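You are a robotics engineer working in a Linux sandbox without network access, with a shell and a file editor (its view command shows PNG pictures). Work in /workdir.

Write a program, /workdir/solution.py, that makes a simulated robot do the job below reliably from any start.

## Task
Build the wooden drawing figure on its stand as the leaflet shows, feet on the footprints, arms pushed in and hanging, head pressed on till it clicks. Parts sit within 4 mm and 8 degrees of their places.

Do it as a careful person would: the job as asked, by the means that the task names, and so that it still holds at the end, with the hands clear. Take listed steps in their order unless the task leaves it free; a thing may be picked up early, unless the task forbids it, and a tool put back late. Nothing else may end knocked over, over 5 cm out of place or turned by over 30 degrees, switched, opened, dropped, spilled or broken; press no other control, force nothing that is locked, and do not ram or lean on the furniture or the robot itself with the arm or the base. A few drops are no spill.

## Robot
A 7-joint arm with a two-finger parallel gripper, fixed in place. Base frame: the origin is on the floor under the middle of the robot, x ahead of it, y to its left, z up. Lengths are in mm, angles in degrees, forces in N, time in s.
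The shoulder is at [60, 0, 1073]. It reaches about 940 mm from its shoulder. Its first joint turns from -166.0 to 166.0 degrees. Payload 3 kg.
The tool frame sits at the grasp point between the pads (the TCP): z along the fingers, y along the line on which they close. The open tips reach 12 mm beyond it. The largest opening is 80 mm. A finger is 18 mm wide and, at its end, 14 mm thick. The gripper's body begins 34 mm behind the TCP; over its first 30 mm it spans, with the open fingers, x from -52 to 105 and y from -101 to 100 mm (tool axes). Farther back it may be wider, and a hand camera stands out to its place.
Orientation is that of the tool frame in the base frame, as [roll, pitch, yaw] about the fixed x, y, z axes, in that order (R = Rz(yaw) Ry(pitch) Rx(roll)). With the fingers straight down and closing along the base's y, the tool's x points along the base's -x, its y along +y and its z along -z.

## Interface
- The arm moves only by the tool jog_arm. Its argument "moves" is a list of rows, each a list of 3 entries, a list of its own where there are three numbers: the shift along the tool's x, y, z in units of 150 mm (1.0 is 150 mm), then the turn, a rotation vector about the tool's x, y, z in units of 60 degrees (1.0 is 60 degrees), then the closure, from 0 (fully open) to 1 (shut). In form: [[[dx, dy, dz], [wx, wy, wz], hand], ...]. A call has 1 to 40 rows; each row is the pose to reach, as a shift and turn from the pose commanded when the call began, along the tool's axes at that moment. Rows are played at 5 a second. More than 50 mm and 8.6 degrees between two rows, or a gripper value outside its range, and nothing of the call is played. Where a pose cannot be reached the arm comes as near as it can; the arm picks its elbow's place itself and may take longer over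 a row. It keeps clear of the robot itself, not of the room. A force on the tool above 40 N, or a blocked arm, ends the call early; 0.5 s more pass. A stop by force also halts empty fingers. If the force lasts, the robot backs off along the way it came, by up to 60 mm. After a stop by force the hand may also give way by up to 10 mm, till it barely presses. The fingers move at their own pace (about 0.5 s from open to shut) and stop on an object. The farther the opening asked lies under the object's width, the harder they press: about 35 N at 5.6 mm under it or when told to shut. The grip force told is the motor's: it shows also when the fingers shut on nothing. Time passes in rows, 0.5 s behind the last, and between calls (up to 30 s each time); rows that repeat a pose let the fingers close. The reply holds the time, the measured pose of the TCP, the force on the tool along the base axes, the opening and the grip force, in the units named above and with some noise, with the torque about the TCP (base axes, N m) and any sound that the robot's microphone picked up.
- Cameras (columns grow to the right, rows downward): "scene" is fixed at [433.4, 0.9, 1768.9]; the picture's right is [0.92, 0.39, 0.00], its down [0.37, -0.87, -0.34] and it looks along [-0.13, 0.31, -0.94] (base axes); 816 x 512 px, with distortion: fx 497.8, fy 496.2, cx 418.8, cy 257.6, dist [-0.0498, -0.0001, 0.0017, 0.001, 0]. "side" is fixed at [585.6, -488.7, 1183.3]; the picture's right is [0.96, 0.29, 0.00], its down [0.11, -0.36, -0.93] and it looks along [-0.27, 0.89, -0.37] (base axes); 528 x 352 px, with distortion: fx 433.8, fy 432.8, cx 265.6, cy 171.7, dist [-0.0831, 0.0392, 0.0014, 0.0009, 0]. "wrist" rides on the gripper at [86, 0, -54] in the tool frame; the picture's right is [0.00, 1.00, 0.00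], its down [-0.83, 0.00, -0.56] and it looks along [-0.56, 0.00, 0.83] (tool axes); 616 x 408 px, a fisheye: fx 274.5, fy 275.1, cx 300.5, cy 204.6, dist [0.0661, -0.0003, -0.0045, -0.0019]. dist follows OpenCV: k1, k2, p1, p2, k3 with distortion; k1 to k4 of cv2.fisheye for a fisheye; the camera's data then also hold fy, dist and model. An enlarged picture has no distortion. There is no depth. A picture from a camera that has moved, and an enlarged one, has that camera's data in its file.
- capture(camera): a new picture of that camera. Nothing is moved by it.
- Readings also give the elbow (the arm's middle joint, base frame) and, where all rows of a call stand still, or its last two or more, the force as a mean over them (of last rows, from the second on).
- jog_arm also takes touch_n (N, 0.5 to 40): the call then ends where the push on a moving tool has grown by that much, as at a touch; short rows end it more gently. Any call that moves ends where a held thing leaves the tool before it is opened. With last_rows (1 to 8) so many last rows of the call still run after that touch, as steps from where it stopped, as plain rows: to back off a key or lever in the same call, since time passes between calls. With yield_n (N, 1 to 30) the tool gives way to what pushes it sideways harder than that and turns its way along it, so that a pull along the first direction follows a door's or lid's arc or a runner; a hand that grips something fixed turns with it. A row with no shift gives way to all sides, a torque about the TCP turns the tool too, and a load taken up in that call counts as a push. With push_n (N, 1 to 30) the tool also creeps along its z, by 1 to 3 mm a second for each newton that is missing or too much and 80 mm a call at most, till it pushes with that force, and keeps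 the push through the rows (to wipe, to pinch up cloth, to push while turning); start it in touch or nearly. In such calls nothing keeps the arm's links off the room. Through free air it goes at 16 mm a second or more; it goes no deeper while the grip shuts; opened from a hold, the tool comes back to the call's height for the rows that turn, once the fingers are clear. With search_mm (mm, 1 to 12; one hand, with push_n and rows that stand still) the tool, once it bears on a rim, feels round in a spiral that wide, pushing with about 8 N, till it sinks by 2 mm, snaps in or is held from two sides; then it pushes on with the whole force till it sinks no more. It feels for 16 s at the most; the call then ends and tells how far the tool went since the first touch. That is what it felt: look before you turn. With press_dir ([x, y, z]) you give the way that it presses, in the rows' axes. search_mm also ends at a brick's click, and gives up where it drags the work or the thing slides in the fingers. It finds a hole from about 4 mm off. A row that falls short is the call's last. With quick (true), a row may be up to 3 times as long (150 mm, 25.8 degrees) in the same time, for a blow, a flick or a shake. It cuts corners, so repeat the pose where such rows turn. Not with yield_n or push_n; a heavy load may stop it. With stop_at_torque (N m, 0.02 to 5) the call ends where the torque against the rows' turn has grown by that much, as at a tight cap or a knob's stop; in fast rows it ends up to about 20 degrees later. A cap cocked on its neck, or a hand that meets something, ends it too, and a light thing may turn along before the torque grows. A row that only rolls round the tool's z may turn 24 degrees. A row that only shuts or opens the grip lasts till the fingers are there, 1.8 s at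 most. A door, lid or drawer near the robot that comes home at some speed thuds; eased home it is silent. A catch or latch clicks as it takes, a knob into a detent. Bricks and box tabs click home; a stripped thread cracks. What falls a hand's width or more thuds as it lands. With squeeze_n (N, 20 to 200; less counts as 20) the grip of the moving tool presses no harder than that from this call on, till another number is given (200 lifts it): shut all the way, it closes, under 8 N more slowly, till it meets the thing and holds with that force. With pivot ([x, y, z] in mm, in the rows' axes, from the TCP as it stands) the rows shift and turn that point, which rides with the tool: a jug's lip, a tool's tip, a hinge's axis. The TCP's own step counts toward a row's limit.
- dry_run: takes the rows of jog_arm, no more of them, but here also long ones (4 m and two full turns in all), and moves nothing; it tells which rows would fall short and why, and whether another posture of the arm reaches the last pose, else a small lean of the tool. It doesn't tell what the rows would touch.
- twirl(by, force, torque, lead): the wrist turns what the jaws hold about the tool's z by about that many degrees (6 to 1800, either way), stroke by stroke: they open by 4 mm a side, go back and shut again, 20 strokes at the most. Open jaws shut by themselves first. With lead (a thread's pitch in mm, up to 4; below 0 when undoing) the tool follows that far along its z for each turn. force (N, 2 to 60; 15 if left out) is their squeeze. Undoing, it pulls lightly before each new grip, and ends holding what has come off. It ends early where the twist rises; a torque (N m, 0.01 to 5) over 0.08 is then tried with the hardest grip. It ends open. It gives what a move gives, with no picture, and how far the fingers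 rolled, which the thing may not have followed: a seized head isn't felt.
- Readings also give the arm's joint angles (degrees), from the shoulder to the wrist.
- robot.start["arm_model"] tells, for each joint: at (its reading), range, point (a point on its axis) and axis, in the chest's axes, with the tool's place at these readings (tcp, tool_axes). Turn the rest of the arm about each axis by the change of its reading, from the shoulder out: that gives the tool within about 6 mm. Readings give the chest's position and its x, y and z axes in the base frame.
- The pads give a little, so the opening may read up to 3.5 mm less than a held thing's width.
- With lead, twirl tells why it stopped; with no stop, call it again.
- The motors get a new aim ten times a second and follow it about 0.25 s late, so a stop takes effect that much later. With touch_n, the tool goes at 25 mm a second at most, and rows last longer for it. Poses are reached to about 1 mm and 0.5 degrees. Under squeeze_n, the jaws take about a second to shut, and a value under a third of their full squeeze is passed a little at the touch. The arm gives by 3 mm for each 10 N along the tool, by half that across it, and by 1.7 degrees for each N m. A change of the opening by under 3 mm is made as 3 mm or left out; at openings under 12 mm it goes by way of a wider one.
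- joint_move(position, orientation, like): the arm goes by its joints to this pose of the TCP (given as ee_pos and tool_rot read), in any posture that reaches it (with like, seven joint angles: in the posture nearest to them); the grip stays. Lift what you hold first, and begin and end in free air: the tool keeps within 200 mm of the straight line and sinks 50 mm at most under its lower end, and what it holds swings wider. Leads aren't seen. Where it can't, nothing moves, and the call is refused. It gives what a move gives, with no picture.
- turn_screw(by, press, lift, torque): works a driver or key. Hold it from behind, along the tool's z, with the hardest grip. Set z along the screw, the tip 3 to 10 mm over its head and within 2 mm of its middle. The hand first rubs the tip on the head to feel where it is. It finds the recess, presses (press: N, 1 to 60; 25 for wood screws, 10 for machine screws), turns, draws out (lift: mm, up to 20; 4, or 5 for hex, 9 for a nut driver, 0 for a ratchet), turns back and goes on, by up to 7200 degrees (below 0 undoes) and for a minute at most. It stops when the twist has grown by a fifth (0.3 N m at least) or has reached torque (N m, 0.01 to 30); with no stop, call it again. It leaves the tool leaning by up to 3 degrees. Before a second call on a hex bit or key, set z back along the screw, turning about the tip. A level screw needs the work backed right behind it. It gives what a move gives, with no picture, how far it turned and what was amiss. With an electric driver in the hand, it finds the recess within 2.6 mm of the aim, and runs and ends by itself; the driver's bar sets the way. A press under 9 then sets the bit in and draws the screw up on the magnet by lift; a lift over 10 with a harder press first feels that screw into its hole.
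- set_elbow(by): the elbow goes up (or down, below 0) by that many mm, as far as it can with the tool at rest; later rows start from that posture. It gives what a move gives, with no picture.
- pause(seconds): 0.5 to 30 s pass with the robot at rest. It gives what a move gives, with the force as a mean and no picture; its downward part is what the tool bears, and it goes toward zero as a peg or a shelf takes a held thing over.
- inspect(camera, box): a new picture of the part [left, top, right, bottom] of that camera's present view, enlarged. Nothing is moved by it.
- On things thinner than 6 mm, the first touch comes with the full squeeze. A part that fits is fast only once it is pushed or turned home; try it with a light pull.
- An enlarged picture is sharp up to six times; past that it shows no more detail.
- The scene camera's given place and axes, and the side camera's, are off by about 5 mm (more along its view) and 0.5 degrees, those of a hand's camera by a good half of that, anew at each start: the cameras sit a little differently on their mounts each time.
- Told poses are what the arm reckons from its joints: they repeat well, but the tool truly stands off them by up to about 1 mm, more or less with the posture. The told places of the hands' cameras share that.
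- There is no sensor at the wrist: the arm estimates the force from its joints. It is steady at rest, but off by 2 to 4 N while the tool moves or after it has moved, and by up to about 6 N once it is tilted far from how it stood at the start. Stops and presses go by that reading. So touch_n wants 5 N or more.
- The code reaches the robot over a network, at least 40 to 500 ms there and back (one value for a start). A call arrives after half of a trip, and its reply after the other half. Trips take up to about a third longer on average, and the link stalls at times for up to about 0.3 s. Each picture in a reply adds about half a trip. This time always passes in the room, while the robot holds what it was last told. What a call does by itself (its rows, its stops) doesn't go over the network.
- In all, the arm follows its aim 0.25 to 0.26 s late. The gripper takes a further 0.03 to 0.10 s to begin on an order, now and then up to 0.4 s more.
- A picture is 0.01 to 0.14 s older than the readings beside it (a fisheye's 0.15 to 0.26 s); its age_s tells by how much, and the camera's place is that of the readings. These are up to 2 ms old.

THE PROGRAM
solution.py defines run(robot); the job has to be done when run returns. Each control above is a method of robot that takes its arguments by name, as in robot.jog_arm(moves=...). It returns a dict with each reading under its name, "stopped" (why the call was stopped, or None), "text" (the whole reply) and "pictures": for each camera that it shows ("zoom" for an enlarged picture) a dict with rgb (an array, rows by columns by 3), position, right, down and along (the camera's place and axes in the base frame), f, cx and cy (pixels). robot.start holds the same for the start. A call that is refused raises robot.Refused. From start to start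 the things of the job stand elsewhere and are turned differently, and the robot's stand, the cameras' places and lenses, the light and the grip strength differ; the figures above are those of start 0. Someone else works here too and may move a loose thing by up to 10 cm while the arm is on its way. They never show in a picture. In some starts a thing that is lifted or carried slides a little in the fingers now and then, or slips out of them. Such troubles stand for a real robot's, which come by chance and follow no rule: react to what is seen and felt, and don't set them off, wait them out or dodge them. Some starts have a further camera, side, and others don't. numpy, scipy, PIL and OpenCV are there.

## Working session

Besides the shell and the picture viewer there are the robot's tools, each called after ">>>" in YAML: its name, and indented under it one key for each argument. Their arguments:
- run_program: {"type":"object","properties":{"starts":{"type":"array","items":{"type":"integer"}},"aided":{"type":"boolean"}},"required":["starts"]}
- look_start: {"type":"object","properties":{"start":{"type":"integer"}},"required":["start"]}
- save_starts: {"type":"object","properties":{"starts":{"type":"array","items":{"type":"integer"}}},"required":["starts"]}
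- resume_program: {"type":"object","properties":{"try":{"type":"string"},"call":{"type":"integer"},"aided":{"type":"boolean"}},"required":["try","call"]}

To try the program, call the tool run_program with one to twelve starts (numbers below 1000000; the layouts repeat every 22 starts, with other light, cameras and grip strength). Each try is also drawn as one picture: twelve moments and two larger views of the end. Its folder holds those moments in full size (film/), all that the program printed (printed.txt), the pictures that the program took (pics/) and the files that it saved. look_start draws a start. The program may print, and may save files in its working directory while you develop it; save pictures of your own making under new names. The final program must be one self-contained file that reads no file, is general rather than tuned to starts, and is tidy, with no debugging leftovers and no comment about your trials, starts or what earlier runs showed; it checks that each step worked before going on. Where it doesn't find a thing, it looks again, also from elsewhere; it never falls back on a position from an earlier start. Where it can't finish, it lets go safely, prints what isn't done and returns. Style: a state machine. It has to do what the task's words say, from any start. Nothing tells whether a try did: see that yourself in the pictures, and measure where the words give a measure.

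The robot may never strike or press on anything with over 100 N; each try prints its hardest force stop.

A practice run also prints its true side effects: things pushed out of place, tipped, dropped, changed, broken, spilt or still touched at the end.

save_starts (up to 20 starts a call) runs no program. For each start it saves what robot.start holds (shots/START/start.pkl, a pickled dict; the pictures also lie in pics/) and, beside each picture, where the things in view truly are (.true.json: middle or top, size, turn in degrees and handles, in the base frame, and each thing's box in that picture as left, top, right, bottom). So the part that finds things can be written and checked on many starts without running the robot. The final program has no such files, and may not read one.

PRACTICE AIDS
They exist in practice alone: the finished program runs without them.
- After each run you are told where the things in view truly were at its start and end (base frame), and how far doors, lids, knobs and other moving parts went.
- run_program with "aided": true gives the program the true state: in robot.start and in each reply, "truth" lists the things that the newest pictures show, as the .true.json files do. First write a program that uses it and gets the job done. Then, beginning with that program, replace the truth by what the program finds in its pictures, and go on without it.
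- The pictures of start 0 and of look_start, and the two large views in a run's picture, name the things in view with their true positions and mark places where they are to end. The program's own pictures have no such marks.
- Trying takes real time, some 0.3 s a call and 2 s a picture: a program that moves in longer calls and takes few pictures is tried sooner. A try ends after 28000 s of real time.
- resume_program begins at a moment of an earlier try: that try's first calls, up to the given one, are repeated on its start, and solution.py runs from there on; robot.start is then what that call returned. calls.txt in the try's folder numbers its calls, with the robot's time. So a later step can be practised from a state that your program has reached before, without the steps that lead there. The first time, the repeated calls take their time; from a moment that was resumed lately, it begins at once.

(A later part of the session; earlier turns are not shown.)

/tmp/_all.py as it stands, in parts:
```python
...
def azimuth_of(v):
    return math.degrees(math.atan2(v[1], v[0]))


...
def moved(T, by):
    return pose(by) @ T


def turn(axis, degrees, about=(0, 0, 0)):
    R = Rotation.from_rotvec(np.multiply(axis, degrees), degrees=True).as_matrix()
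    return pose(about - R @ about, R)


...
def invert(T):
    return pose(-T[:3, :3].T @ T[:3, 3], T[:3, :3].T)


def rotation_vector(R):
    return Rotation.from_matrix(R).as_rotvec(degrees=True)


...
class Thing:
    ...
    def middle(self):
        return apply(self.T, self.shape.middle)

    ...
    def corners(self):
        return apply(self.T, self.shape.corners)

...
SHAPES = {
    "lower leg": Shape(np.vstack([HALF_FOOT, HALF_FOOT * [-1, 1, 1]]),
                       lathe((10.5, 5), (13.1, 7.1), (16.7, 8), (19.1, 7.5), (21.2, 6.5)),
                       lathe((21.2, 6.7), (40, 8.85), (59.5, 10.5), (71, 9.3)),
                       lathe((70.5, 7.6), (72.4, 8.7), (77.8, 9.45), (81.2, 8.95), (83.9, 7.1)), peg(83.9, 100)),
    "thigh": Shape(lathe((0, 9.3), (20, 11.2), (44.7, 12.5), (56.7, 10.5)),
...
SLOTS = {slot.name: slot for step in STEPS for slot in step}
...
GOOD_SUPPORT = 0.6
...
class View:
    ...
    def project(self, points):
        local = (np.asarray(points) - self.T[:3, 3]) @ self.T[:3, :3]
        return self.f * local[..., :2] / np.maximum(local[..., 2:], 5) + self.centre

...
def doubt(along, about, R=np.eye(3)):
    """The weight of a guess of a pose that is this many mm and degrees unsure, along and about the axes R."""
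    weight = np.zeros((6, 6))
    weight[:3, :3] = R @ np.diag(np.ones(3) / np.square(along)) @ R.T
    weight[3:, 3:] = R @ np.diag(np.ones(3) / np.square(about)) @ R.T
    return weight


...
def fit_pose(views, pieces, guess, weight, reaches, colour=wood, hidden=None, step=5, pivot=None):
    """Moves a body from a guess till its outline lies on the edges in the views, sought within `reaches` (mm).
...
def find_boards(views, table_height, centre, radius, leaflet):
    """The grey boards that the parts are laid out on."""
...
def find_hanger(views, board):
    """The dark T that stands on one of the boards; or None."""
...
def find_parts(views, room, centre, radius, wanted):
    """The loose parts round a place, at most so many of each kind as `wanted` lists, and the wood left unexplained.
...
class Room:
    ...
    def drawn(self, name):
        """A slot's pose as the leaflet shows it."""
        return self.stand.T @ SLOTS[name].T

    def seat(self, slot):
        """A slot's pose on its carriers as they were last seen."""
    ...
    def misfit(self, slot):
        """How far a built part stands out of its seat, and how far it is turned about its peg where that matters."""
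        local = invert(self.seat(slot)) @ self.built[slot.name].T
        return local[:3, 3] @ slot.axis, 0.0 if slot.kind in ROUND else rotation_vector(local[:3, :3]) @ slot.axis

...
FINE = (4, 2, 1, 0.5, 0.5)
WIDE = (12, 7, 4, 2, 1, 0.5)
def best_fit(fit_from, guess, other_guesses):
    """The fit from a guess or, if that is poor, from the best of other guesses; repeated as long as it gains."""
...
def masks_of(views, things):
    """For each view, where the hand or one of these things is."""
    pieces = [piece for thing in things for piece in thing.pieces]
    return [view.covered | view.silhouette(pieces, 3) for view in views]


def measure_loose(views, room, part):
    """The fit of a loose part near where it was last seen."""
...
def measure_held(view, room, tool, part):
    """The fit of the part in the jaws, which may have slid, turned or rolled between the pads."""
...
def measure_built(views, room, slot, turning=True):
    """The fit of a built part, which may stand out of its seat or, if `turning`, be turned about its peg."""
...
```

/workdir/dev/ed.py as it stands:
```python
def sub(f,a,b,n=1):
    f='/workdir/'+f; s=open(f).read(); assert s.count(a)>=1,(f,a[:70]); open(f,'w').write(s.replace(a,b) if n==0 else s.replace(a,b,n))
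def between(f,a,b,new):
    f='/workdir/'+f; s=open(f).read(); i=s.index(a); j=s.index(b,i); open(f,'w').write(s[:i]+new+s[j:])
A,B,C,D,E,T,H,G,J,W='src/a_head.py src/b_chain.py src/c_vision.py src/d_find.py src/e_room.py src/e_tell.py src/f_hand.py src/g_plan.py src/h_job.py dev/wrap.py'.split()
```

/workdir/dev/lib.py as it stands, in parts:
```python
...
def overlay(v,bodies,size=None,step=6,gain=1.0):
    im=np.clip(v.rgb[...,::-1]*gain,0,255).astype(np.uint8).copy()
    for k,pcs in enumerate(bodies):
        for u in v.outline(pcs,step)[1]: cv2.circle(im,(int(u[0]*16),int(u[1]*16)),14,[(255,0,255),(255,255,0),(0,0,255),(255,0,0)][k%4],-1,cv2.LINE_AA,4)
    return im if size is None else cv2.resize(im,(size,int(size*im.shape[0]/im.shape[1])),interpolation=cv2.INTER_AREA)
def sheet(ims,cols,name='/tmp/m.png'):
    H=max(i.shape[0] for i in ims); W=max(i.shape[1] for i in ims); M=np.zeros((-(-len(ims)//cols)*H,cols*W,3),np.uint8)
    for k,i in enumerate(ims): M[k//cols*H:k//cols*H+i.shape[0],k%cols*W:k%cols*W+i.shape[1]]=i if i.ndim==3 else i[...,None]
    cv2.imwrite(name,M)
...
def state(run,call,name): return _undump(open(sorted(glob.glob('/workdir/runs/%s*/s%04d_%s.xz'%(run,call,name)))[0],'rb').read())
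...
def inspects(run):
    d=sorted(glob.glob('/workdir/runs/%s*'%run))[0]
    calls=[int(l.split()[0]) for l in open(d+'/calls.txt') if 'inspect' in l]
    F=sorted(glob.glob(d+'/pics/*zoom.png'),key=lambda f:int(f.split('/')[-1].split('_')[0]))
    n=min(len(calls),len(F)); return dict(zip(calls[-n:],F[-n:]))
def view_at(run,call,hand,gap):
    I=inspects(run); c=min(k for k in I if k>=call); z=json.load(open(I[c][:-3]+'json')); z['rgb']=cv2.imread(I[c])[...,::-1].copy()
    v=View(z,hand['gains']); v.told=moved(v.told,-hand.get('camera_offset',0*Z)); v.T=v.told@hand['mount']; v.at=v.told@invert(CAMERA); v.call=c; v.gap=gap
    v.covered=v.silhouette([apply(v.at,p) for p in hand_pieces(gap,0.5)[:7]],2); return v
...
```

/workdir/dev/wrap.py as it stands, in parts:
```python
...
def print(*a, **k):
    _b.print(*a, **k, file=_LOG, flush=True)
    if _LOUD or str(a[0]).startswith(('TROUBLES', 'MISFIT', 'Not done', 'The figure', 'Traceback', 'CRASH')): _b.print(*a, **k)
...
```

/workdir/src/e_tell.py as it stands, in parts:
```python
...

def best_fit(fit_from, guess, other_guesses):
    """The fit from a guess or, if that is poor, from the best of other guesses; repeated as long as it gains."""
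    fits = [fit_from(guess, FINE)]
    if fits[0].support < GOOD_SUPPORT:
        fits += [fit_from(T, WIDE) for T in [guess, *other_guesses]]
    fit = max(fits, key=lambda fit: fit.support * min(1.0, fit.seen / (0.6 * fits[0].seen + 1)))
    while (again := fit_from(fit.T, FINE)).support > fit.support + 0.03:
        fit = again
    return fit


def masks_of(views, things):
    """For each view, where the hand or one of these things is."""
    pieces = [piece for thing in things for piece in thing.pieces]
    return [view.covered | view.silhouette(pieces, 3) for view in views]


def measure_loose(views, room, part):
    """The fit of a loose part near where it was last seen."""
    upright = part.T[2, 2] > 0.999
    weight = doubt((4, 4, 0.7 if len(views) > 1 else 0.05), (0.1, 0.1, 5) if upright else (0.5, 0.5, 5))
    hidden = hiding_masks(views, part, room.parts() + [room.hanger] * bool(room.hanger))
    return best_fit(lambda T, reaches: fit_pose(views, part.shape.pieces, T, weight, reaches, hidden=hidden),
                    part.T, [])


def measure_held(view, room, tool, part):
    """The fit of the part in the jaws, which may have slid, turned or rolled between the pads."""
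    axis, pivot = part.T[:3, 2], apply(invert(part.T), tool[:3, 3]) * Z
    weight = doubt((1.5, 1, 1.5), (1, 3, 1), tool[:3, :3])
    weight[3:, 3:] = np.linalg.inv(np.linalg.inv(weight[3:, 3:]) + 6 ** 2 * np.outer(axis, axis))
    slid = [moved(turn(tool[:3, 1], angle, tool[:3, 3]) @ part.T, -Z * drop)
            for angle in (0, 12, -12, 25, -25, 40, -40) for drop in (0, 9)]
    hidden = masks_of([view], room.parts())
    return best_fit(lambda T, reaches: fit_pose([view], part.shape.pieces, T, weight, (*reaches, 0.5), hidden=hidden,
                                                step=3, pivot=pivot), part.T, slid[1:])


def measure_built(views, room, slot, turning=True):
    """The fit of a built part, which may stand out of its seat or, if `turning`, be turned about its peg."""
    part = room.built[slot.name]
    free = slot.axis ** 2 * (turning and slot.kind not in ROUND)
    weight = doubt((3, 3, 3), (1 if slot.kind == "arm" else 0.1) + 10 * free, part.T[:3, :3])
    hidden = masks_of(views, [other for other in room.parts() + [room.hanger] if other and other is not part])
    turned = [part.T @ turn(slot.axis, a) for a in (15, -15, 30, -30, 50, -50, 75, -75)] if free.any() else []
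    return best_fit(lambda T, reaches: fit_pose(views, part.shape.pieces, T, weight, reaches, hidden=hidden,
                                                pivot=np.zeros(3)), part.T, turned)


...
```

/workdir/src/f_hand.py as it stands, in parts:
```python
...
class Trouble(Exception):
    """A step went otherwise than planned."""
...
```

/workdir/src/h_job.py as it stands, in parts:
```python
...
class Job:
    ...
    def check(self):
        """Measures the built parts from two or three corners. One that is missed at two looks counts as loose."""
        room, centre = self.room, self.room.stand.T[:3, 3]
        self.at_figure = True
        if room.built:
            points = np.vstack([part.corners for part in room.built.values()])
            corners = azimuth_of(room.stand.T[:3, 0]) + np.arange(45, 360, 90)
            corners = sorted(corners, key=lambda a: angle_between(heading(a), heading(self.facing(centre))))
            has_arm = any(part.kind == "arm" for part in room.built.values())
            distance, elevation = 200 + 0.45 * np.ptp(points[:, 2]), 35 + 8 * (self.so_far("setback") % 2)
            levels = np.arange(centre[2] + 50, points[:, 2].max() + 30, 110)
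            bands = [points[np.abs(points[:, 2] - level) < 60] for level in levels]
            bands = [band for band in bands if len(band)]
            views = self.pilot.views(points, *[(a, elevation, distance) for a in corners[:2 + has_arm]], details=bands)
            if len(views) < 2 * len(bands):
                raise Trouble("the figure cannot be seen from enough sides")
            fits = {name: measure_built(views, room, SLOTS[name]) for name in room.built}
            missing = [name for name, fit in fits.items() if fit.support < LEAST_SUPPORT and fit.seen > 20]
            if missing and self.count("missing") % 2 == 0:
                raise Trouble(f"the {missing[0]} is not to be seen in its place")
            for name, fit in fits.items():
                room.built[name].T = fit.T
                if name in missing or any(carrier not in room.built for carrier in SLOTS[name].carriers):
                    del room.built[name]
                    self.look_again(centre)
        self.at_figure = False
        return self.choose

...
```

```bash
cd /workdir && sed -n 286,348p runs/037_start14/log.txt | cut -c1-150 | grep -v "built .* n9 .*lower\|hover\|^\[" | head -60; sed -n 515,556p runs/037_start14/log.txt | cut -c1-150| grep -v "hover"; ls runs/037_start14 | grep "built_left_lower" | tr '\n' ' '
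```

```text
    parts [('arm', [604, -325, 758], 86)] strays 409
  PLAN right arm tilt 86 cost 2.09 | z -77.0 open 14/30 tw 0 | pick lean 14 | place lean 43 from 117 cam up spin -60 | exit [  0.   0. 100.]
    loose arm         n1 sup 0.91/127 d [ 0.1 -1.1 -0. ] [-0.1  0.  -1.2]
    strays seen
    loose arm         n2 sup 0.97/357 d [-0.1  1.2 -3.4] [-0.   0.4  0.1]
    held  arm         sup 0.96/278 d [-0.2 -0.3  0.1] [ 1.4 -0.3  0.5] gap 12.0
    sights h 70 [([8, -1, 29], 1.0)]
    built chest block     n1 sup 0.88/149 vs drawn [ 3.3 -1.6 -0.7] [-0.  -0.1  1.7]
    sights h 28 [([0, 0, 0], 0.99), ([-11, 1, 44], 1.0)]
    held  arm         sup 0.97/253 d [-0.3 -0.   0.4] [0.8 0.8 0.3] gap 12.2
    built chest block     n3 sup 0.77/441 vs drawn [ 2.9 -1.4 -0.5] [ 0.1 -0.1  1.6]
    leanfit 0.91/142  tip [-3.1 -0.3 -0.7] lean -0.2 F [ 1.1  3.1 -2.3]
    leanfit 0.76/146  tip [ 5.3 -0.2 -0.6] lean 6.9 F [ 0.3  2.7 -1.7]
    leanfit 0.77/146  tip [ 5.6 -0.1 -1.5] lean 7.3 F [ 2.1  3.  -1.8]
    leanfit 0.76/147  tip [ 5.8  0.3 -2.8] lean 7.0 F [ 1.1  2.4 -0.9]
    leanfit 0.77/146  tip [ 5.5 -0.7 -0.8] lean 6.9 F [ 0.5  2.1 -1.6]
    leanfit 0.77/146  tip [ 5.2 -0.4  1.6] lean 7.1 F [ 1.3  2.7 -2.8]
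    leanfit 0.87/145  tip [ 5.3 -0.1  3. ] lean 4.4 F [ 1.2  1.6 -0.8]
    leanfit 0.91/145  tip [ 5.7 -0.7  0.4] lean 4.7 F [ 0.2  2.2 -1.3]
    leanfit 0.86/147  tip [ 5.4 -0.3 -0.4] lean 4.0 F [ 1.7  3.1 -2.5]
    leanfit 0.90/147  tip [ 5.3  0.2 -0.5] lean 3.3 F [ 2.1  1.7 -1.3]
    leanfit 0.91/144  tip [ 5.3 -0.9 -2.8] lean 2.8 F [ 2.2  2.5 -0.8]
    leanfit 0.76/141  tip [ 5.7 -0.  -1. ] lean 1.3 F [ 1.1  1.1 -2. ]
    leanfit 0.91/141  tip [10.1 -0.3 -1.4] lean 1.9 F [ 1.2  3.  -1.1]
    leanfit 0.90/143  tip [10.9  0.8 -1.5] lean 2.6 F [ 1.2  2.3 -1.4]
    leanfit 0.62/141  tip [10.5 -0.7 -3.8] lean 2.0 F [1.5 2.5 0. ]
    leanfit 0.67/141  tip [10.5 -0.2  0.2] lean 2.4 F [ 0.3  2.  -2.6]
    leanfit 0.69/144  tip [10.6  0.2  0.5] lean 2.7 F [ 1.6  2.4 -2.4]
    leanfit 0.65/142  tip [10.7  0.3  1.3] lean 5.0 F [ 2.4  2.4 -3. ]
    leanfit 0.62/141  tip [9.6 0.4 1.5] lean 3.5 F [ 1.   2.  -2.2]
    leanfit 0.90/141  tip [11.  -0.5 -0.6] lean 0.2 F [ 2.2  2.6 -0.9]
    leanfit 0.81/149  tip [14.6 -0.2 -0.4] lean 4.2 F [1.5 1.  0.2]
    leanfit 0.79/150  tip [15.2 -0.4 -1.4] lean 4.4 F [ 0.5  1.9 -1.6]
    leanfit 0.72/149  tip [15.1 -1.  -3.4] lean 3.1 F [ 1.8  2.2 -1.1]
    leanfit 0.62/146  tip [15.  -0.6 -1.2] lean 4.2 F [ 1.3  2.  -1.6]
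    leanfit 0.62/141  tip [15.  -0.1  1.9] lean 8.5 F [ 2.2  2.6 -1. ]
    leanfit 0.61/144  tip [14.7 -0.1  2.6] lean 9.3 F [ 1.3  2.9 -1.5]
    leanfit 0.66/141  tip [14.8 -0.1  1.6] lean 7.2 F [ 1.1  2.5 -2.1]
    leanfit 0.60/141  tip [15.3 -1.6 -1. ] lean 2.4 F [ 0.8  1.5 -1.1]
    leanfit 0.86/145  tip [14.8 -0.5 -0.7] lean 0.1 F [ 3.1  3.2 -2.3]
      REFUSED joint_move it found no way there; nothing moved {'position': array([ 378.,  -20., 1115.]), 'orientation': array([-180.,   29., -141.]), 
      REFUSED joint_move it found no way there; nothing moved {'position': array([ 400.,   -1., 1139.]), 'orientation': array([-180.,   21., -141.]), 
    built left lower leg  n9 sup 0.49/436 vs drawn [-0.7 -0.7  0.6] [-0.3 -0.3  0.7]
    built right lower leg n9 sup 0.60/415 vs drawn [ 0.2 -2.8  2. ] [-0.3  0.2  1.3]
    built left thigh      n9 sup 0.70/430 vs drawn [ 0.5 -2.5  0.2] [-0.   0.1 -0. ]
    built right thigh     n9 sup 0.63/219 vs drawn [ 0.5 -2.3  2.8] [0. 0. 0.]
    built hip block       n9 sup 0.52/136 vs drawn [-0.3 -0.  -1. ] [-0.1  0.2 -3.1]
    built waist ball      n9 sup 0.64/56 vs drawn [-0.1 -0.5  0.4] [ 0. -0. -0.]
    built chest block     n9 sup 0.54/350 vs drawn [ 0.1 -0.1  1.2] [ 0.1 -0.1  2.8]
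    built head            n9 sup 0.65/321 vs drawn [ 0.5 -1.  -0.3] [-0.   0.1  0. ]
    built right arm       n9 sup 0.52/850 vs drawn [-3.4 -2.1  0. ] [ 3.5 -2.5 -0.3]
  PLAN left arm tilt 93 cost 3.06 | z -67.4 open 14/30 tw 0 | pick lean 7 | place lean 55 from 101 cam up spin 45 | exit [ 0.  0. 50.]
[1434|2615s|2011] approach
    loose arm         n1 sup 0.59/124 d [-0.9  4.   0. ] [ 0.   0.  -0.1]
    strays seen
    loose arm         n2 sup 0.70/349 d [-3.6 11.  -1.8] [ 0.   0.2 -0. ]
[1441|2629s|2018] take
[1446|2639s|2022] carry
[1451|2650s|2030] check_hold
    held  arm         sup 0.71/278 d [-0.7 -0.6  0.6] [-0.3 -0.4  0.4] gap 12.6
[1454|2653s|2033] align
    sights h 70 [([47, -2, 44], 0.98)]
    built chest block     n1 sup 0.95/87 vs drawn [0.8 0.2 1. ] [ 0.3 -0.2  3.4]
    sights h 28 [([9, 0, 29], 1.0), ([63, -3, 15], 0.95)]
    held  arm         sup 0.81/262 d [-0.2 -0.2  0.7] [ 0.  -0.6  0. ] gap 12.6
    built chest block     n3 sup 0.91/311 vs drawn [ 0.8 -0.1  0.8] [ 0.3 -0.2  3.4]
[1469|2673s|2051] push_in
    leanfit 0.60/53  tip [-2.8 -0.5 -0.9] lean 0.1 F [-2.9 -0.5 -0.6]
    leanfit 0.74/50  tip [ 5.4  0.5 -0.5] lean 0.3 F [-3.9 -2.  -0.8]
    leanfit 0.88/83  tip [10.1 -0.1 -0.5] lean 0.0 F [-3.2 -1.5 -0.1]
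    leanfit 0.90/87  tip [14.9  0.2 -0.9] lean 0.3 F [-3.  -0.9 -0.8]
[1486|2700s|2075] release
      heard thud call 1487
[1489|2706s|2078] check
      REFUSED joint_move it found no way there; nothing moved {'position': array([ 378.,  -28., 1114.]), 'orientation': array([-180.,   29., -141.]), 
      REFUSED joint_move it found no way there; nothing moved {'position': array([ 394.,   34., 1127.]), 'orientation': array([ 175.,    6., -167.]), 
      REFUSED joint_move it found no way there; nothing moved {'position': array([ 398.,   80., 1121.]), 'orientation': array([-174.,    2.,  170.]), 
      REFUSED joint_move it found no way there; nothing moved {'position': array([ 361.,  106., 1199.]), 'orientation': array([-175.,    7.,  155.]), 
      REFUSED joint_move it found no way there; nothing moved {'position': array([ 316.,   82., 1229.]), 'orientation': array([-177.,   12.,  143.]), 
      REFUSED joint_move it found no way there; nothing moved {'position': array([ 366.,   77., 1208.]), 'orientation': array([-169.,   15.,  126.]), 
    built left lower leg  n9 sup 0.45/385 vs drawn [ 0.6 -3.   1.1] [-0.5 -0.2 -2.5]
    built right lower leg n9 sup 0.63/445 vs drawn [-0.1 -2.6  1.1] [-0.2  0.2  0.1]
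    built left thigh      n9 sup 0.76/333 vs drawn [ 0.6 -2.3  0. ] [-0.3 -0.   0. ]
    built right thigh     n9 sup 0.87/180 vs drawn [ 0.4 -2.1  1.3] [-0.2 -0.1  0. ]
    built hip block       n9 sup 0.78/68 vs drawn [-0.1 -1.1 -0.3] [ 0.  -0.  -1.7]
    built waist ball      n9 sup 1.00/38 vs drawn [ 0.4 -1.4 -0.3] [ 0. -0. -0.]
    built chest block     n9 sup 0.84/179 vs drawn [-0.3 -1.  -0.2] [ 0.3 -0.2  2.6]
    built head            n9 sup 0.67/320 vs drawn [-0.4 -0.8 -0.5] [-0.2 -0.   0. ]
    built right arm       n9 sup 0.58/594 vs drawn [-0.1 -2.2 -1.6] [ 0.8 -1.8  0.1]
    built left arm        n9 sup 0.07/451 vs drawn [-2.3 -3.8  4.3] [12.9  0.6  0.1]
  TROUBLE check: the left arm is not to be seen in its place
f0139_built_left_lower_leg.jpg f0221_built_left_lower_leg.jpg f0231_built_left_lower_leg.jpg f0936_built_left_lower_leg.jpg f0980_built_left_lower_leg.jpg f1025_built_left_lower_leg.jpg f1068_built_left_lower_leg.jpg f1118_built_left_lower_leg.jpg f1166_built_left_lower_leg.jpg f1215_built_left_lower_leg.jpg f1519_built_left_lower_leg.jpg f1559_built_left_lower_leg.jpg f1690_built_left_lower_leg.jpg f1731_built_left_lower_leg.jpg f1777_built_left_lower_leg.jpg 
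```

```bash
cd /workdir/runs/037_start14 && head -5 log.txt | cut -c1-150; ls | grep -E "^f14[3-8]" | tr '\n' ' '; python -c "
import cv2,numpy as np,glob
a=cv2.imread('f1025_built_left_lower_leg.jpg')[:,:3*520]
b=np.hstack([cv2.imread(glob.glob(f)[0])[:,-520:] for f in ('f1441*','f1453*','f148*lean*')])
cv2.imwrite('/tmp/m.png',np.vstack([a,b]))"
```

```text
[0|0s|0] find_stand
[2|1s|2] map_table
    mount [-1.1  1.8 -2.8] [-0.29, 0.26, -0.02] sup 0.98 stand [527.3  86.7 762.1] -95.7
[39|60s|41] choose
[39|60s|41] survey
f1438_loose_arm.jpg f1441_loose_arm.jpg f1453_held_arm.jpg f1459_built_chest_block.jpg f1468_held_arm.jpg f1469_built_chest_block.jpg f1474_lean.jpg f1477_lean.jpg f1480_lean.jpg f1483_lean.jpg 
```

View /tmp/m.png

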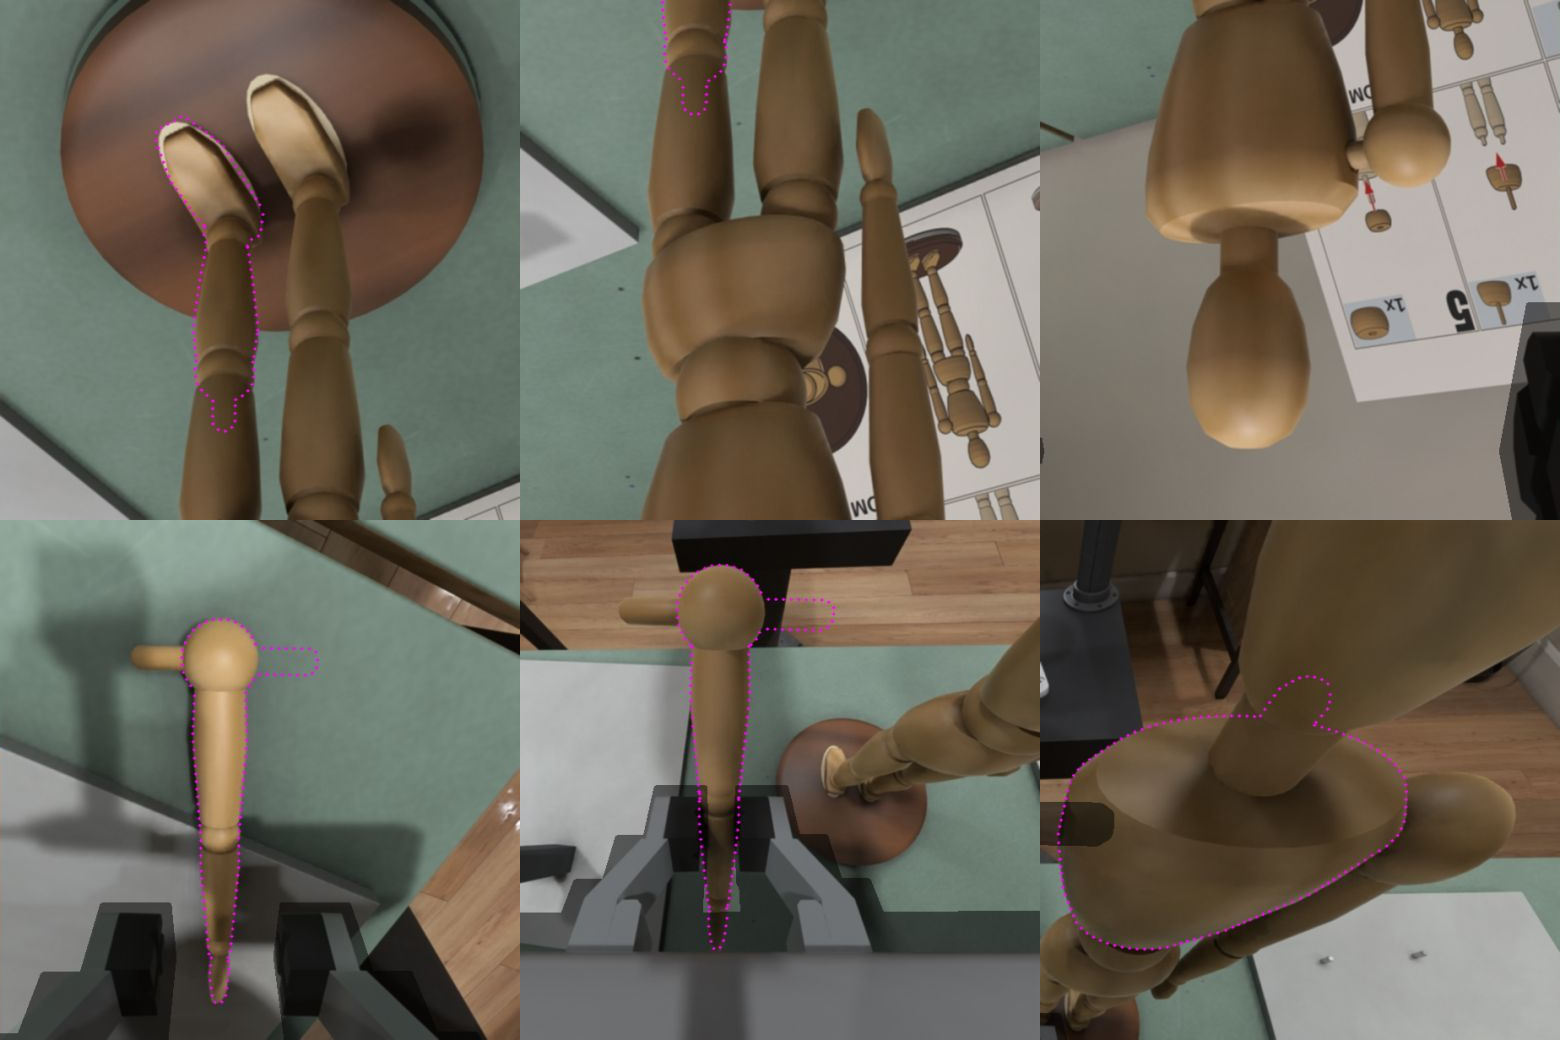

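```bash
cd /workdir/dev && ls ../runs/037_start14 | grep -E "^s.*(check|survey).xz" | tr '\n' ' '; cat > s19.py <<'E'
from s14 import *
def checkviews(run,call):
    d=state(run,call,'check'); I=inspects(run)
    nxt=min(c for c in (int(f.split('/')[-1][1:5]) for f in glob.glob('../runs/%s/s*xz'%run)) if c>call)
    return d,[view_at(run,k,d['hand'],d['hand']['gap']) for k in sorted(I) if call<k<=nxt]
def show(views,room,tag):
    fits={n:measure_built(views,room,SLOTS[n]) for n in room.built}; r=copy.copy(room); r.built={n:Thing(SLOTS[n].kind,f.T) for n,f in fits.items()}
    print('  ',tag,' '.join('%.2f(%.1f,%.0f)'%(f.support,*r.misfit(SLOTS[n])) for n,f in fits.items()))
if __name__=='__main__':
  run=sys.argv[1]
  for call in map(int,sys.argv[2:]):
    d,views=checkviews(run,call); room=d['room']; print(call,len(views)); show(views,room,'before')
    pieces=[p for b in room.built.values() for p in b.pieces]
    joint=fit_pose(views,pieces,np.eye(4),doubt(2,0.01),FINE)
    groups={}
    for v in views: groups.setdefault(tuple(v.T[:3,3].round(-1)),[]).append(v)
    for k,g in groups.items():
        own=fit_pose(g,pieces,joint.T,doubt(1.5,0.01),FINE); print('     ',np.array(k),'joint %.2f own %.2f'%(joint.support,own.support),(own.T-joint.T)[:3,3]@g[0].T[:3,:3])
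        for v in g: v.T=moved(v.T,(joint.T-own.T)[:3,3])
    show(views,room,'after ')
E
```

```text
s0039_survey.xz s0061_survey.xz s0128_check.xz s0181_check.xz s0238_check.xz s0295_check.xz s0351_check.xz s0407_check.xz s0421_survey.xz s0443_survey.xz s0493_survey.xz s0517_survey.xz s0544_survey.xz s0571_survey.xz s0639_check.xz s0699_check.xz s0727_check.xz s0754_survey.xz s0910_check.xz s0954_check.xz s0998_check.xz s1042_check.xz s1089_check.xz s1139_check.xz s1188_check.xz s1215_survey.xz s1241_survey.xz s1273_survey.xz s1299_survey.xz s1326_survey.xz s1352_survey.xz s1378_survey.xz s1405_survey.xz s1489_check.xz s1535_check.xz s1559_survey.xz s1666_check.xz s1707_check.xz s1751_check.xz 
```

```bash
cd /workdir/dev && python s19.py 037_start14 407 727 998 1751
```

```text
407 4
   before 0.71(0.9,1) 0.72(0.8,3) 0.97(-0.0,0) 0.98(0.8,0) 0.90(-0.8,-1) 0.73(-0.0,0)
      [ 330.  -70. 1050.] joint 0.69 own 0.75 [-0.02 -0.16 -0.69]
      [ 360.  280. 1050.] joint 0.69 own 0.75 [ 0.1   0.79 -1.19]
   after  0.75(0.9,0) 0.73(1.1,2) 0.95(0.3,0) 0.98(0.4,0) 0.99(-1.6,-0) 1.00(-0.2,0)
727 6
   before 0.60(2.0,-76) 0.57(0.1,3) 0.86(-3.9,0) 0.84(2.5,0) 0.65(-1.3,-2) 0.93(0.8,0) 0.79(2.5,2) 0.64(-0.4,0)
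      [ 320.  -80. 1170.] joint 0.61 own 0.72 [ 0.09 -1.74  2.47]
      [ 340.  310. 1130.] joint 0.61 own 0.69 [0.42 0.44 2.87]
   after  0.73(1.2,0) 0.75(1.2,2) 0.97(-0.1,0) 0.99(0.4,0) 0.95(-0.4,-0) 1.00(0.1,0) 0.98(0.6,-0) 1.00(-0.3,0)
998 9
   before 0.45(0.3,1) 0.60(0.7,1) 0.69(-0.3,0) 0.66(2.1,0) 0.54(-2.1,-7) 0.84(-0.3,0) 0.57(2.2,1) 0.58(-1.5,0) 0.63(3.1,1)
      [ 300.  -80. 1120.] joint 0.30 own 0.40 [ 0.02 -1.57  2.41]
      [ 290.  260. 1120.] joint 0.30 own 0.47 [0.36 1.26 0.41]
      [ 700. -120. 1120.] joint 0.30 own 0.39 [ 1.17 -0.81 -0.57]
   after  0.68(0.3,-1) 0.77(0.9,2) 0.98(0.6,0) 1.00(0.8,0) 0.87(-0.8,-1) 0.89(0.1,0) 0.67(0.3,-0) 0.66(-0.1,0) 0.73(3.1,0)
1751 9
   before 0.50(3.3,-127) 0.63(1.2,-0) 0.75(2.1,0) 0.62(1.4,0) 0.72(-5.5,-14) 0.83(-0.2,0) 0.60(3.0,1) 0.73(-2.1,0) 0.58(-0.7,-0) 0.50(-0.8,0)
      [ 330.  -70. 1160.] joint 0.29 own 0.34 [-0.29  0.5   1.99]
      [ 360.  280. 1160.] joint 0.29 own 0.44 [-0.01  0.13  2.27]
      [ 680. -110. 1160.] joint 0.29 own 0.41 [ 1.93 -1.65 -1.67]
   after  0.54(2.5,-127) 0.62(0.1,4) 0.81(1.7,0) 0.83(2.3,0) 0.62(-1.6,-5) 0.69(0.4,0) 0.59(-0.2,-2) 0.43(-2.5,0) 0.65(0.4,-1) 0.56(-0.6,1)
```

```bash
cd /workdir/dev && cat > p5.py <<'E'
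from ed import *
between(T,'def best_fit(','def masks_of(','''def best_fit(fit_from, guess, other_guesses, rivals=()):
    """The best fit from a guess and its rivals and, if that is poor, from other guesses; repeated while it gains."""
    fits = [fit_from(T, FINE) for T in [guess, *rivals]]
    if max(fit.support for fit in fits) < GOOD_SUPPORT:
        fits += [fit_from(T, WIDE) for T in [guess, *rivals, *other_guesses]]
    fit = max(fits, key=lambda fit: fit.support * fit.seen ** 0.7 * (1.05 if fit is fits[0] else 1))
    while (again := fit_from(fit.T, FINE)).support > fit.support + 0.03:
        fit = again
    return fit


def rolled(part):
    """The poses that an arm may be mistaken for: only its peg tells them apart."""
    return [part.T @ turn(Z, roll) for roll in (45, 90, 135, 180, -135, -90, -45)] if part.kind == "arm" else []


def reconcile(views, room):
    """Takes out the arm's small errors: shifts the views from each place till all agree on where the figure is."""
    names = [name for name, part in room.built.items() if part.kind != "arm"]
    pieces = [piece for name in names for piece in Thing(SLOTS[name].kind, room.drawn(name)).pieces]
    joint = fit_pose(views, pieces, np.eye(4), doubt(3, 0.3), FINE).T
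    for place in {view.place for view in views}:
        group = [view for view in views if view.place == place]
        own = fit_pose(group, pieces, joint, doubt(1.5, 0.01), FINE).T
        for view in group:
            view.T = moved(view.T, (joint - own)[:3, 3])


''')
sub(T,'''                    part.T, [])
''','''                    part.T, [], rolled(part))
''')
sub(T,'''step=3, pivot=pivot), part.T, slid[1:])''','''step=3, pivot=pivot), part.T, slid[1:], rolled(part))''')
E
python p5.py; cat > s20.py <<'E'
from s19 import *
for run,calls in (('037_start14',(128,407,727,998,1751)),('036_start9',None),('037_start1',None),('037_start10',None)):
  cs=calls or [int(f.split('/')[-1][1:5]) for f in sorted(glob.glob('../runs/%s/s*_check.xz'%run))][3::4]
  for call in cs:
    try: d,views=checkviews(run,call)
    except ValueError: continue
    room=d['room']; print(run,call,len(views)); show(views,room,'before')
    for v in views: v.place=tuple(v.at[:3,3].round(-1))
    reconcile(views,room); show(views,room,'after ')
E
python s20.py
```

```text
037_start14 128 2
   before 0.77(1.9,0)
   after  0.84(1.9,-0)
037_start14 407 4
   before 0.71(0.9,1) 0.72(0.8,3) 0.97(-0.0,0) 0.98(0.8,0) 0.90(-0.8,-1) 0.73(-0.0,0)
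   after  0.83(0.7,-1) 0.85(0.7,1) 1.00(0.5,0) 0.98(0.4,0) 0.98(-0.4,-0) 1.00(-0.2,0)
037_start14 727 6
   before 0.56(0.8,2) 0.57(0.1,3) 0.86(-2.7,0) 0.84(2.5,0) 0.65(-1.3,-2) 0.93(0.8,0) 0.79(2.5,2) 0.64(-0.4,0)
   after  0.77(1.8,-0) 0.79(2.0,2) 0.99(-0.1,0) 1.00(-0.0,0) 0.96(-0.7,-0) 1.00(-0.2,0) 0.97(0.5,-0) 1.00(-0.3,0)
037_start14 998 9
   before 0.45(0.3,1) 0.60(0.7,1) 0.69(-0.3,0) 0.66(2.1,0) 0.54(-2.1,-7) 0.84(-0.3,0) 0.55(2.1,1) 0.58(-1.5,0) 0.63(3.1,1)
   after  0.80(0.0,-2) 0.84(-0.1,-0) 0.96(0.3,0) 0.99(0.3,0) 0.78(-0.3,-1) 0.62(0.1,0) 0.68(0.3,-2) 0.68(-0.4,0) 0.79(3.4,0)
037_start14 1751 9
   before 0.49(3.9,-128) 0.63(1.2,-0) 0.75(1.5,0) 0.62(1.4,0) 0.72(-5.5,-14) 0.83(-0.2,0) 0.60(3.0,1) 0.73(-2.1,0) 0.57(-0.7,-0) 0.50(-0.8,0)
   after  0.57(-0.1,-128) 0.76(-0.8,1) 0.93(-0.5,0) 0.92(0.7,0) 0.77(-0.4,1) 0.91(0.7,0) 0.73(0.3,-1) 0.70(-0.3,0) 0.82(-0.7,-1) 0.69(0.0,0)
036_start9 297 4
   before 0.86(0.3,0) 0.85(0.4,0) 0.99(0.2,0) 0.96(0.1,0)
   after  0.86(0.5,-0) 0.84(0.6,0) 0.99(0.0,0) 0.96(-0.0,0)
036_start9 499 6
   before 0.80(0.1,1) 0.80(0.2,2) 0.99(0.4,0) 1.00(0.8,0) 0.96(-0.8,1) 1.00(-0.2,0) 0.95(0.1,0)
   after  0.85(0.2,0) 0.83(0.3,1) 1.00(0.4,0) 0.99(0.5,0) 0.99(-0.8,1) 1.00(-0.2,0) 0.95(0.1,-0)
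036_start9 718 9
   before 0.67(-0.3,1) 0.65(-0.2,1) 0.70(0.2,0) 0.67(0.8,0) 0.72(-0.8,-1) 0.77(-1.2,0) 0.79(0.4,1) 0.83(-0.4,0) 0.68(-1.2,-0)
   after  0.79(-0.4,0) 0.79(-0.1,1) 0.99(0.5,0) 0.92(0.9,0) 0.94(-0.9,0) 1.00(-0.1,0) 0.84(0.3,1) 0.76(-0.3,0) 0.84(-1.2,-1)
037_start1 295 4
   before 0.85(-1.2,1) 0.85(-1.1,0) 0.97(0.9,0) 0.97(0.9,0)
   after  0.84(-1.2,1) 0.86(-1.2,0) 0.98(0.9,0) 0.98(1.0,0)
037_start1 542 6
   before 0.83(-1.5,-1) 0.86(-1.3,-0) 1.00(0.6,0) 1.00(1.1,0) 0.94(-0.3,1) 0.94(0.0,0) 0.88(0.8,-1) 0.87(4.7,0)
   after  0.88(-0.8,-0) 0.85(-0.8,1) 1.00(0.5,0) 1.00(0.5,0) 0.99(-0.6,0) 0.94(0.0,0) 0.96(0.3,-0) 0.98(4.7,0)
037_start1 840 6
   before 0.86(-1.6,-0) 0.87(-1.5,0) 1.00(0.6,0) 1.00(1.2,0) 1.00(-0.3,0) 0.91(-0.0,0) 0.97(0.7,-1) 1.00(-0.3,0) 0.89(-0.2,0) 0.81(4.3,-1)
   after  0.87(-0.7,-0) 0.86(-0.6,1) 1.00(0.5,0) 1.00(1.1,0) 1.00(-0.7,-0) 0.89(-0.1,0) 0.95(0.5,-1) 1.00(-0.5,0) 0.88(-0.3,0) 0.84(4.2,-1)
037_start10 295 4
   before 0.81(0.6,2) 0.74(1.0,2) 0.94(-0.0,0) 0.91(-0.6,0)
   after  0.85(0.7,1) 0.80(0.9,1) 0.99(-0.1,0) 0.99(-0.3,0)
037_start10 572 6
   before 0.77(1.3,3) 0.67(1.3,4) 0.99(0.4,0) 0.96(-0.9,0) 0.85(-0.8,-1) 0.71(0.0,0) 0.85(0.5,1) 0.77(5.0,0)
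   after  0.83(1.1,1) 0.82(1.1,1) 1.00(0.3,0) 1.00(0.2,0) 0.97(-1.0,1) 0.86(-0.1,0) 0.97(0.4,0) 0.98(5.1,0)
037_start10 760 9
   before 0.61(0.8,-1) 0.53(1.3,3) 0.73(1.9,0) 0.77(0.1,0) 0.89(-2.0,-1) 0.76(-1.9,0) 0.66(-0.1,2) 0.77(-0.5,0) 0.60(-1.0,0)
   after  0.82(0.6,1) 0.74(0.4,1) 0.91(0.3,0) 0.97(0.2,0) 0.90(-0.9,3) 0.91(1.0,0) 0.76(0.5,4) 0.70(-0.3,0) 0.75(-1.6,0)
```

```bash
cd /workdir/dev && cat > p6.py <<'E'
from ed import *
sub(T,'''def reconcile(views, room):
    """Takes out the arm's small errors: shifts the views from each place till all agree on where the figure is."""''','''def reconcile(groups, room):
    """Takes out the arm's small errors: shifts each group of views till all agree on where the figure is."""''')
sub(T,'''fit_pose(views, pieces, np.eye(4), doubt(3, 0.3), FINE).T
    for place in {view.place for view in views}:
        group = [view for view in views if view.place == place]
''','''fit_pose(sum(groups, []), pieces, np.eye(4), doubt(3, 0.3), FINE).T
    for group in groups:
''')
sub(T,'''                                                pivot=np.zeros(3)), part.T, turned)''','''                                                pivot=np.zeros(3)), part.T, turned, [room.seat(slot)] * turning)''')
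sub(J,'''            views = self.pilot.views(points, *[(a, elevation, distance) for a in corners[:2 + has_arm]], details=bands)
            if len(views) < 2 * len(bands):
                raise Trouble("the figure cannot be seen from enough sides")
            fits = {name: measure_built(views, room, SLOTS[name]) for name in room.built}
''','''            groups = [self.pilot.views(points, (a, elevation, distance), details=bands) for a in corners[:2 + has_arm]]
            groups = [group for group in groups if group]
            if len(groups) < 2:
                raise Trouble("the figure cannot be seen from enough sides")
            reconcile(groups, room)
            fits = {name: measure_built(sum(groups, []), room, SLOTS[name]) for name in room.built}
''')
E
python p6.py; cat > s21.py <<'E'
from s14 import *
def surveyviews(run,call):
    d=state(run,call,'survey'); I=inspects(run)
    nxt=min(c for c in (int(f.split('/')[-1][1:5]) for f in glob.glob('../runs/%s/s*xz'%run)) if c>call)
    return d,[view_at(run,k,d['hand'],d['hand']['gap']) for k in sorted(I) if call<k<=nxt]
if __name__=='__main__':
  run='037_start14'
  d=state(run,1434,'approach'); room=d['room']; part=d['plan'].part; vs=[view_at(run,k,d['hand'],30) for k in (1436,1440)]
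  for n in (1,2): fit=measure_loose(vs[:n],room,part); print([v.call for v in vs[:n]],fit.support,rotation_vector((invert(part.T)@fit.T)[:3,:3])); part.T=fit.T
  d=state(run,1451,'check_hold'); v=view_at(run,1451,d['hand'],12.6); part=Thing('arm',v.at@d['hand']['load'].T); fit=measure_held(v,d['room'],v.at,part); print(fit.support,rotation_vector((invert(part.T)@fit.T)[:3,:3]))
  for call in (754,1273,1405):
    d,views=surveyviews(run,call); room=d['room']; c=d['zones'][0]; print(call,len(views),c,[b.T[:3,3].round() for b in room.boards])
    parts,left=find_parts(views,room,c,290,['arm','arm']); print([(p.middle.round(),p.T[2,:3].round(2)) for p in parts],len(left))
    if call==1273:
        ims=[]
        for v in views:
            u=v.project(np.array([451,-340,755.])).astype(int); im=overlay(v,[p.pieces for p in parts]); m=v.maps[wood]; m=np.where(np.isnan(m),90,m*255).astype(np.uint8)
            crop=lambda a: cv2.resize(cv2.getRectSubPix(a,(260,260),tuple(map(float,u))),(300,300))
            ims.append((crop(im),crop(m)))
        sheet([a for a,b in ims]+[b for a,b in ims],len(ims))
E
python s21.py
```

```text
[1438] 0.5887096774193549 [-0.03  0.1   0.01]
[1438, 1441] 0.7755102040816326 [   0.04   -0.66 -179.95]
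0.9166666666666666 [  0.59   0.91 173.64]
754 5 [ 450.6  -339.83  749.08] [array([ 531., -217.,  748.]), array([553., 405., 749.])]
[(array([ 450., -340.,  755.]), array([-0.25,  0.96, -0.09])), (array([ 604., -324.,  754.]), array([-0.33,  0.94,  0.05]))] 0
1273 5 [ 450.93 -340.68  749.08] [array([ 530., -217.,  749.]), array([553., 405., 749.])]
[(array([ 450., -340.,  754.]), array([-0.26,  0.96, -0.09]))] 0
1405 5 [417.07 -79.18 749.08] [array([551., 356., 749.]), array([ 510., -237.,  751.])]
[(array([ 442., -361.,  759.]), array([ 0.11, -0.99, -0.06]))] 0
```

View /tmp/m.png

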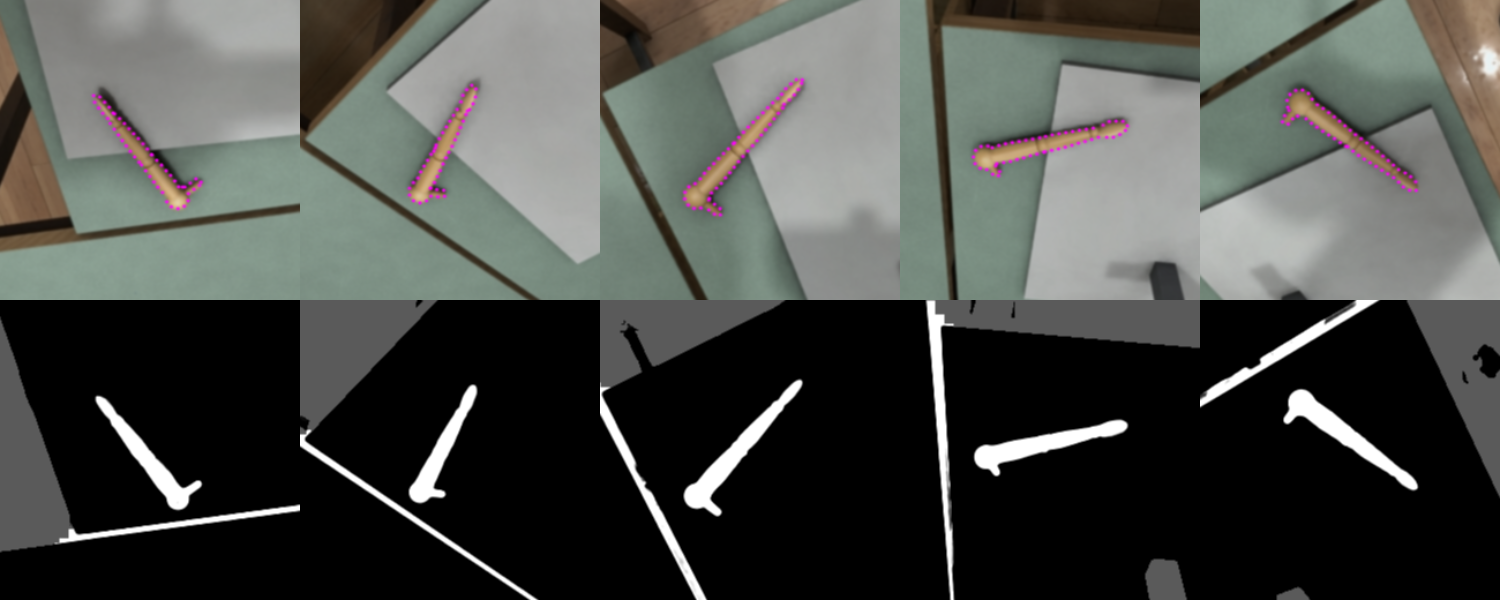

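```bash
cd /workdir/dev && cat > s22.py <<'E'
from s21 import *
run='037_start14'
_fp=fit_pose
def fit_pose(views,pieces,*a,**k):
    f=_fp(views,pieces,*a,**k)
    if pieces is SHAPES['board'].pieces or pieces is SHAPES['hanger'].pieces: print('     fit',f.T[:3,3].round(1),round(azimuth_of(f.T[:3,0]),1),'%.2f/%d'%(f.support,f.seen))
    return f
import lib; lib.fit_pose=fit_pose
for call in (39,61,421,443,544,571,754,1215,1299,1405):
    d,views=surveyviews(run,call); room=d['room']; c=d['zones'][0]; print(call,len(views),c.round())
    for r in (110,200)[call<700:]:
        for b in find_boards(views,room.table_height,c,r,room.leaflet):
            if call<700: find_hanger(views,b)
E
python s22.py
```

```text
39 5 [ 532. -218.  749.]
     fit [ 531.3 -217.   748.7] -93.3 0.58/534
     fit [ 607.  -201.   748.6] 87.1 0.94/352
61 5 [554. 405. 749.]
     fit [553.1 405.  749. ] -90.0 0.76/534
421 5 [ 630. -140.  749.]
     fit [ 530.9 -216.8  748.4] -93.2 0.72/578
     fit [ 606.7 -201.2  749. ] 86.7 0.92/362
443 5 [ 629. -139.  749.]
     fit [ 531.8 -217.1  748.5] -93.1 0.71/569
544 5 [ 629. -139.  749.]
     fit [ 530.2 -216.4  748.5] -92.9 0.68/578
     fit [ 603.  -199.   748.5] 121.7 0.23/350
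571 5 [ 629. -139.  749.]
     fit [ 530.8 -216.5  748.2] -92.9 0.71/570
     fit [ 597.  -196.4  748.2] 56.5 0.12/359
754 5 [ 451. -340.  749.]
     fit [ 525.9 -282.6  748.7] -92.9 0.23/506
     fit [ 529.2 -216.1  748.7] -92.8 0.64/502
1215 5 [528.  87. 749.]
1299 5 [553. 405. 749.]
     fit [549.9 404.9 748.7] -89.1 0.83/533
     fit [549.9 404.9 748.7] -89.1 0.83/533
1405 5 [417. -79. 749.]
     fit [ 528.8 -216.3  748.2] -92.9 0.66/445
```

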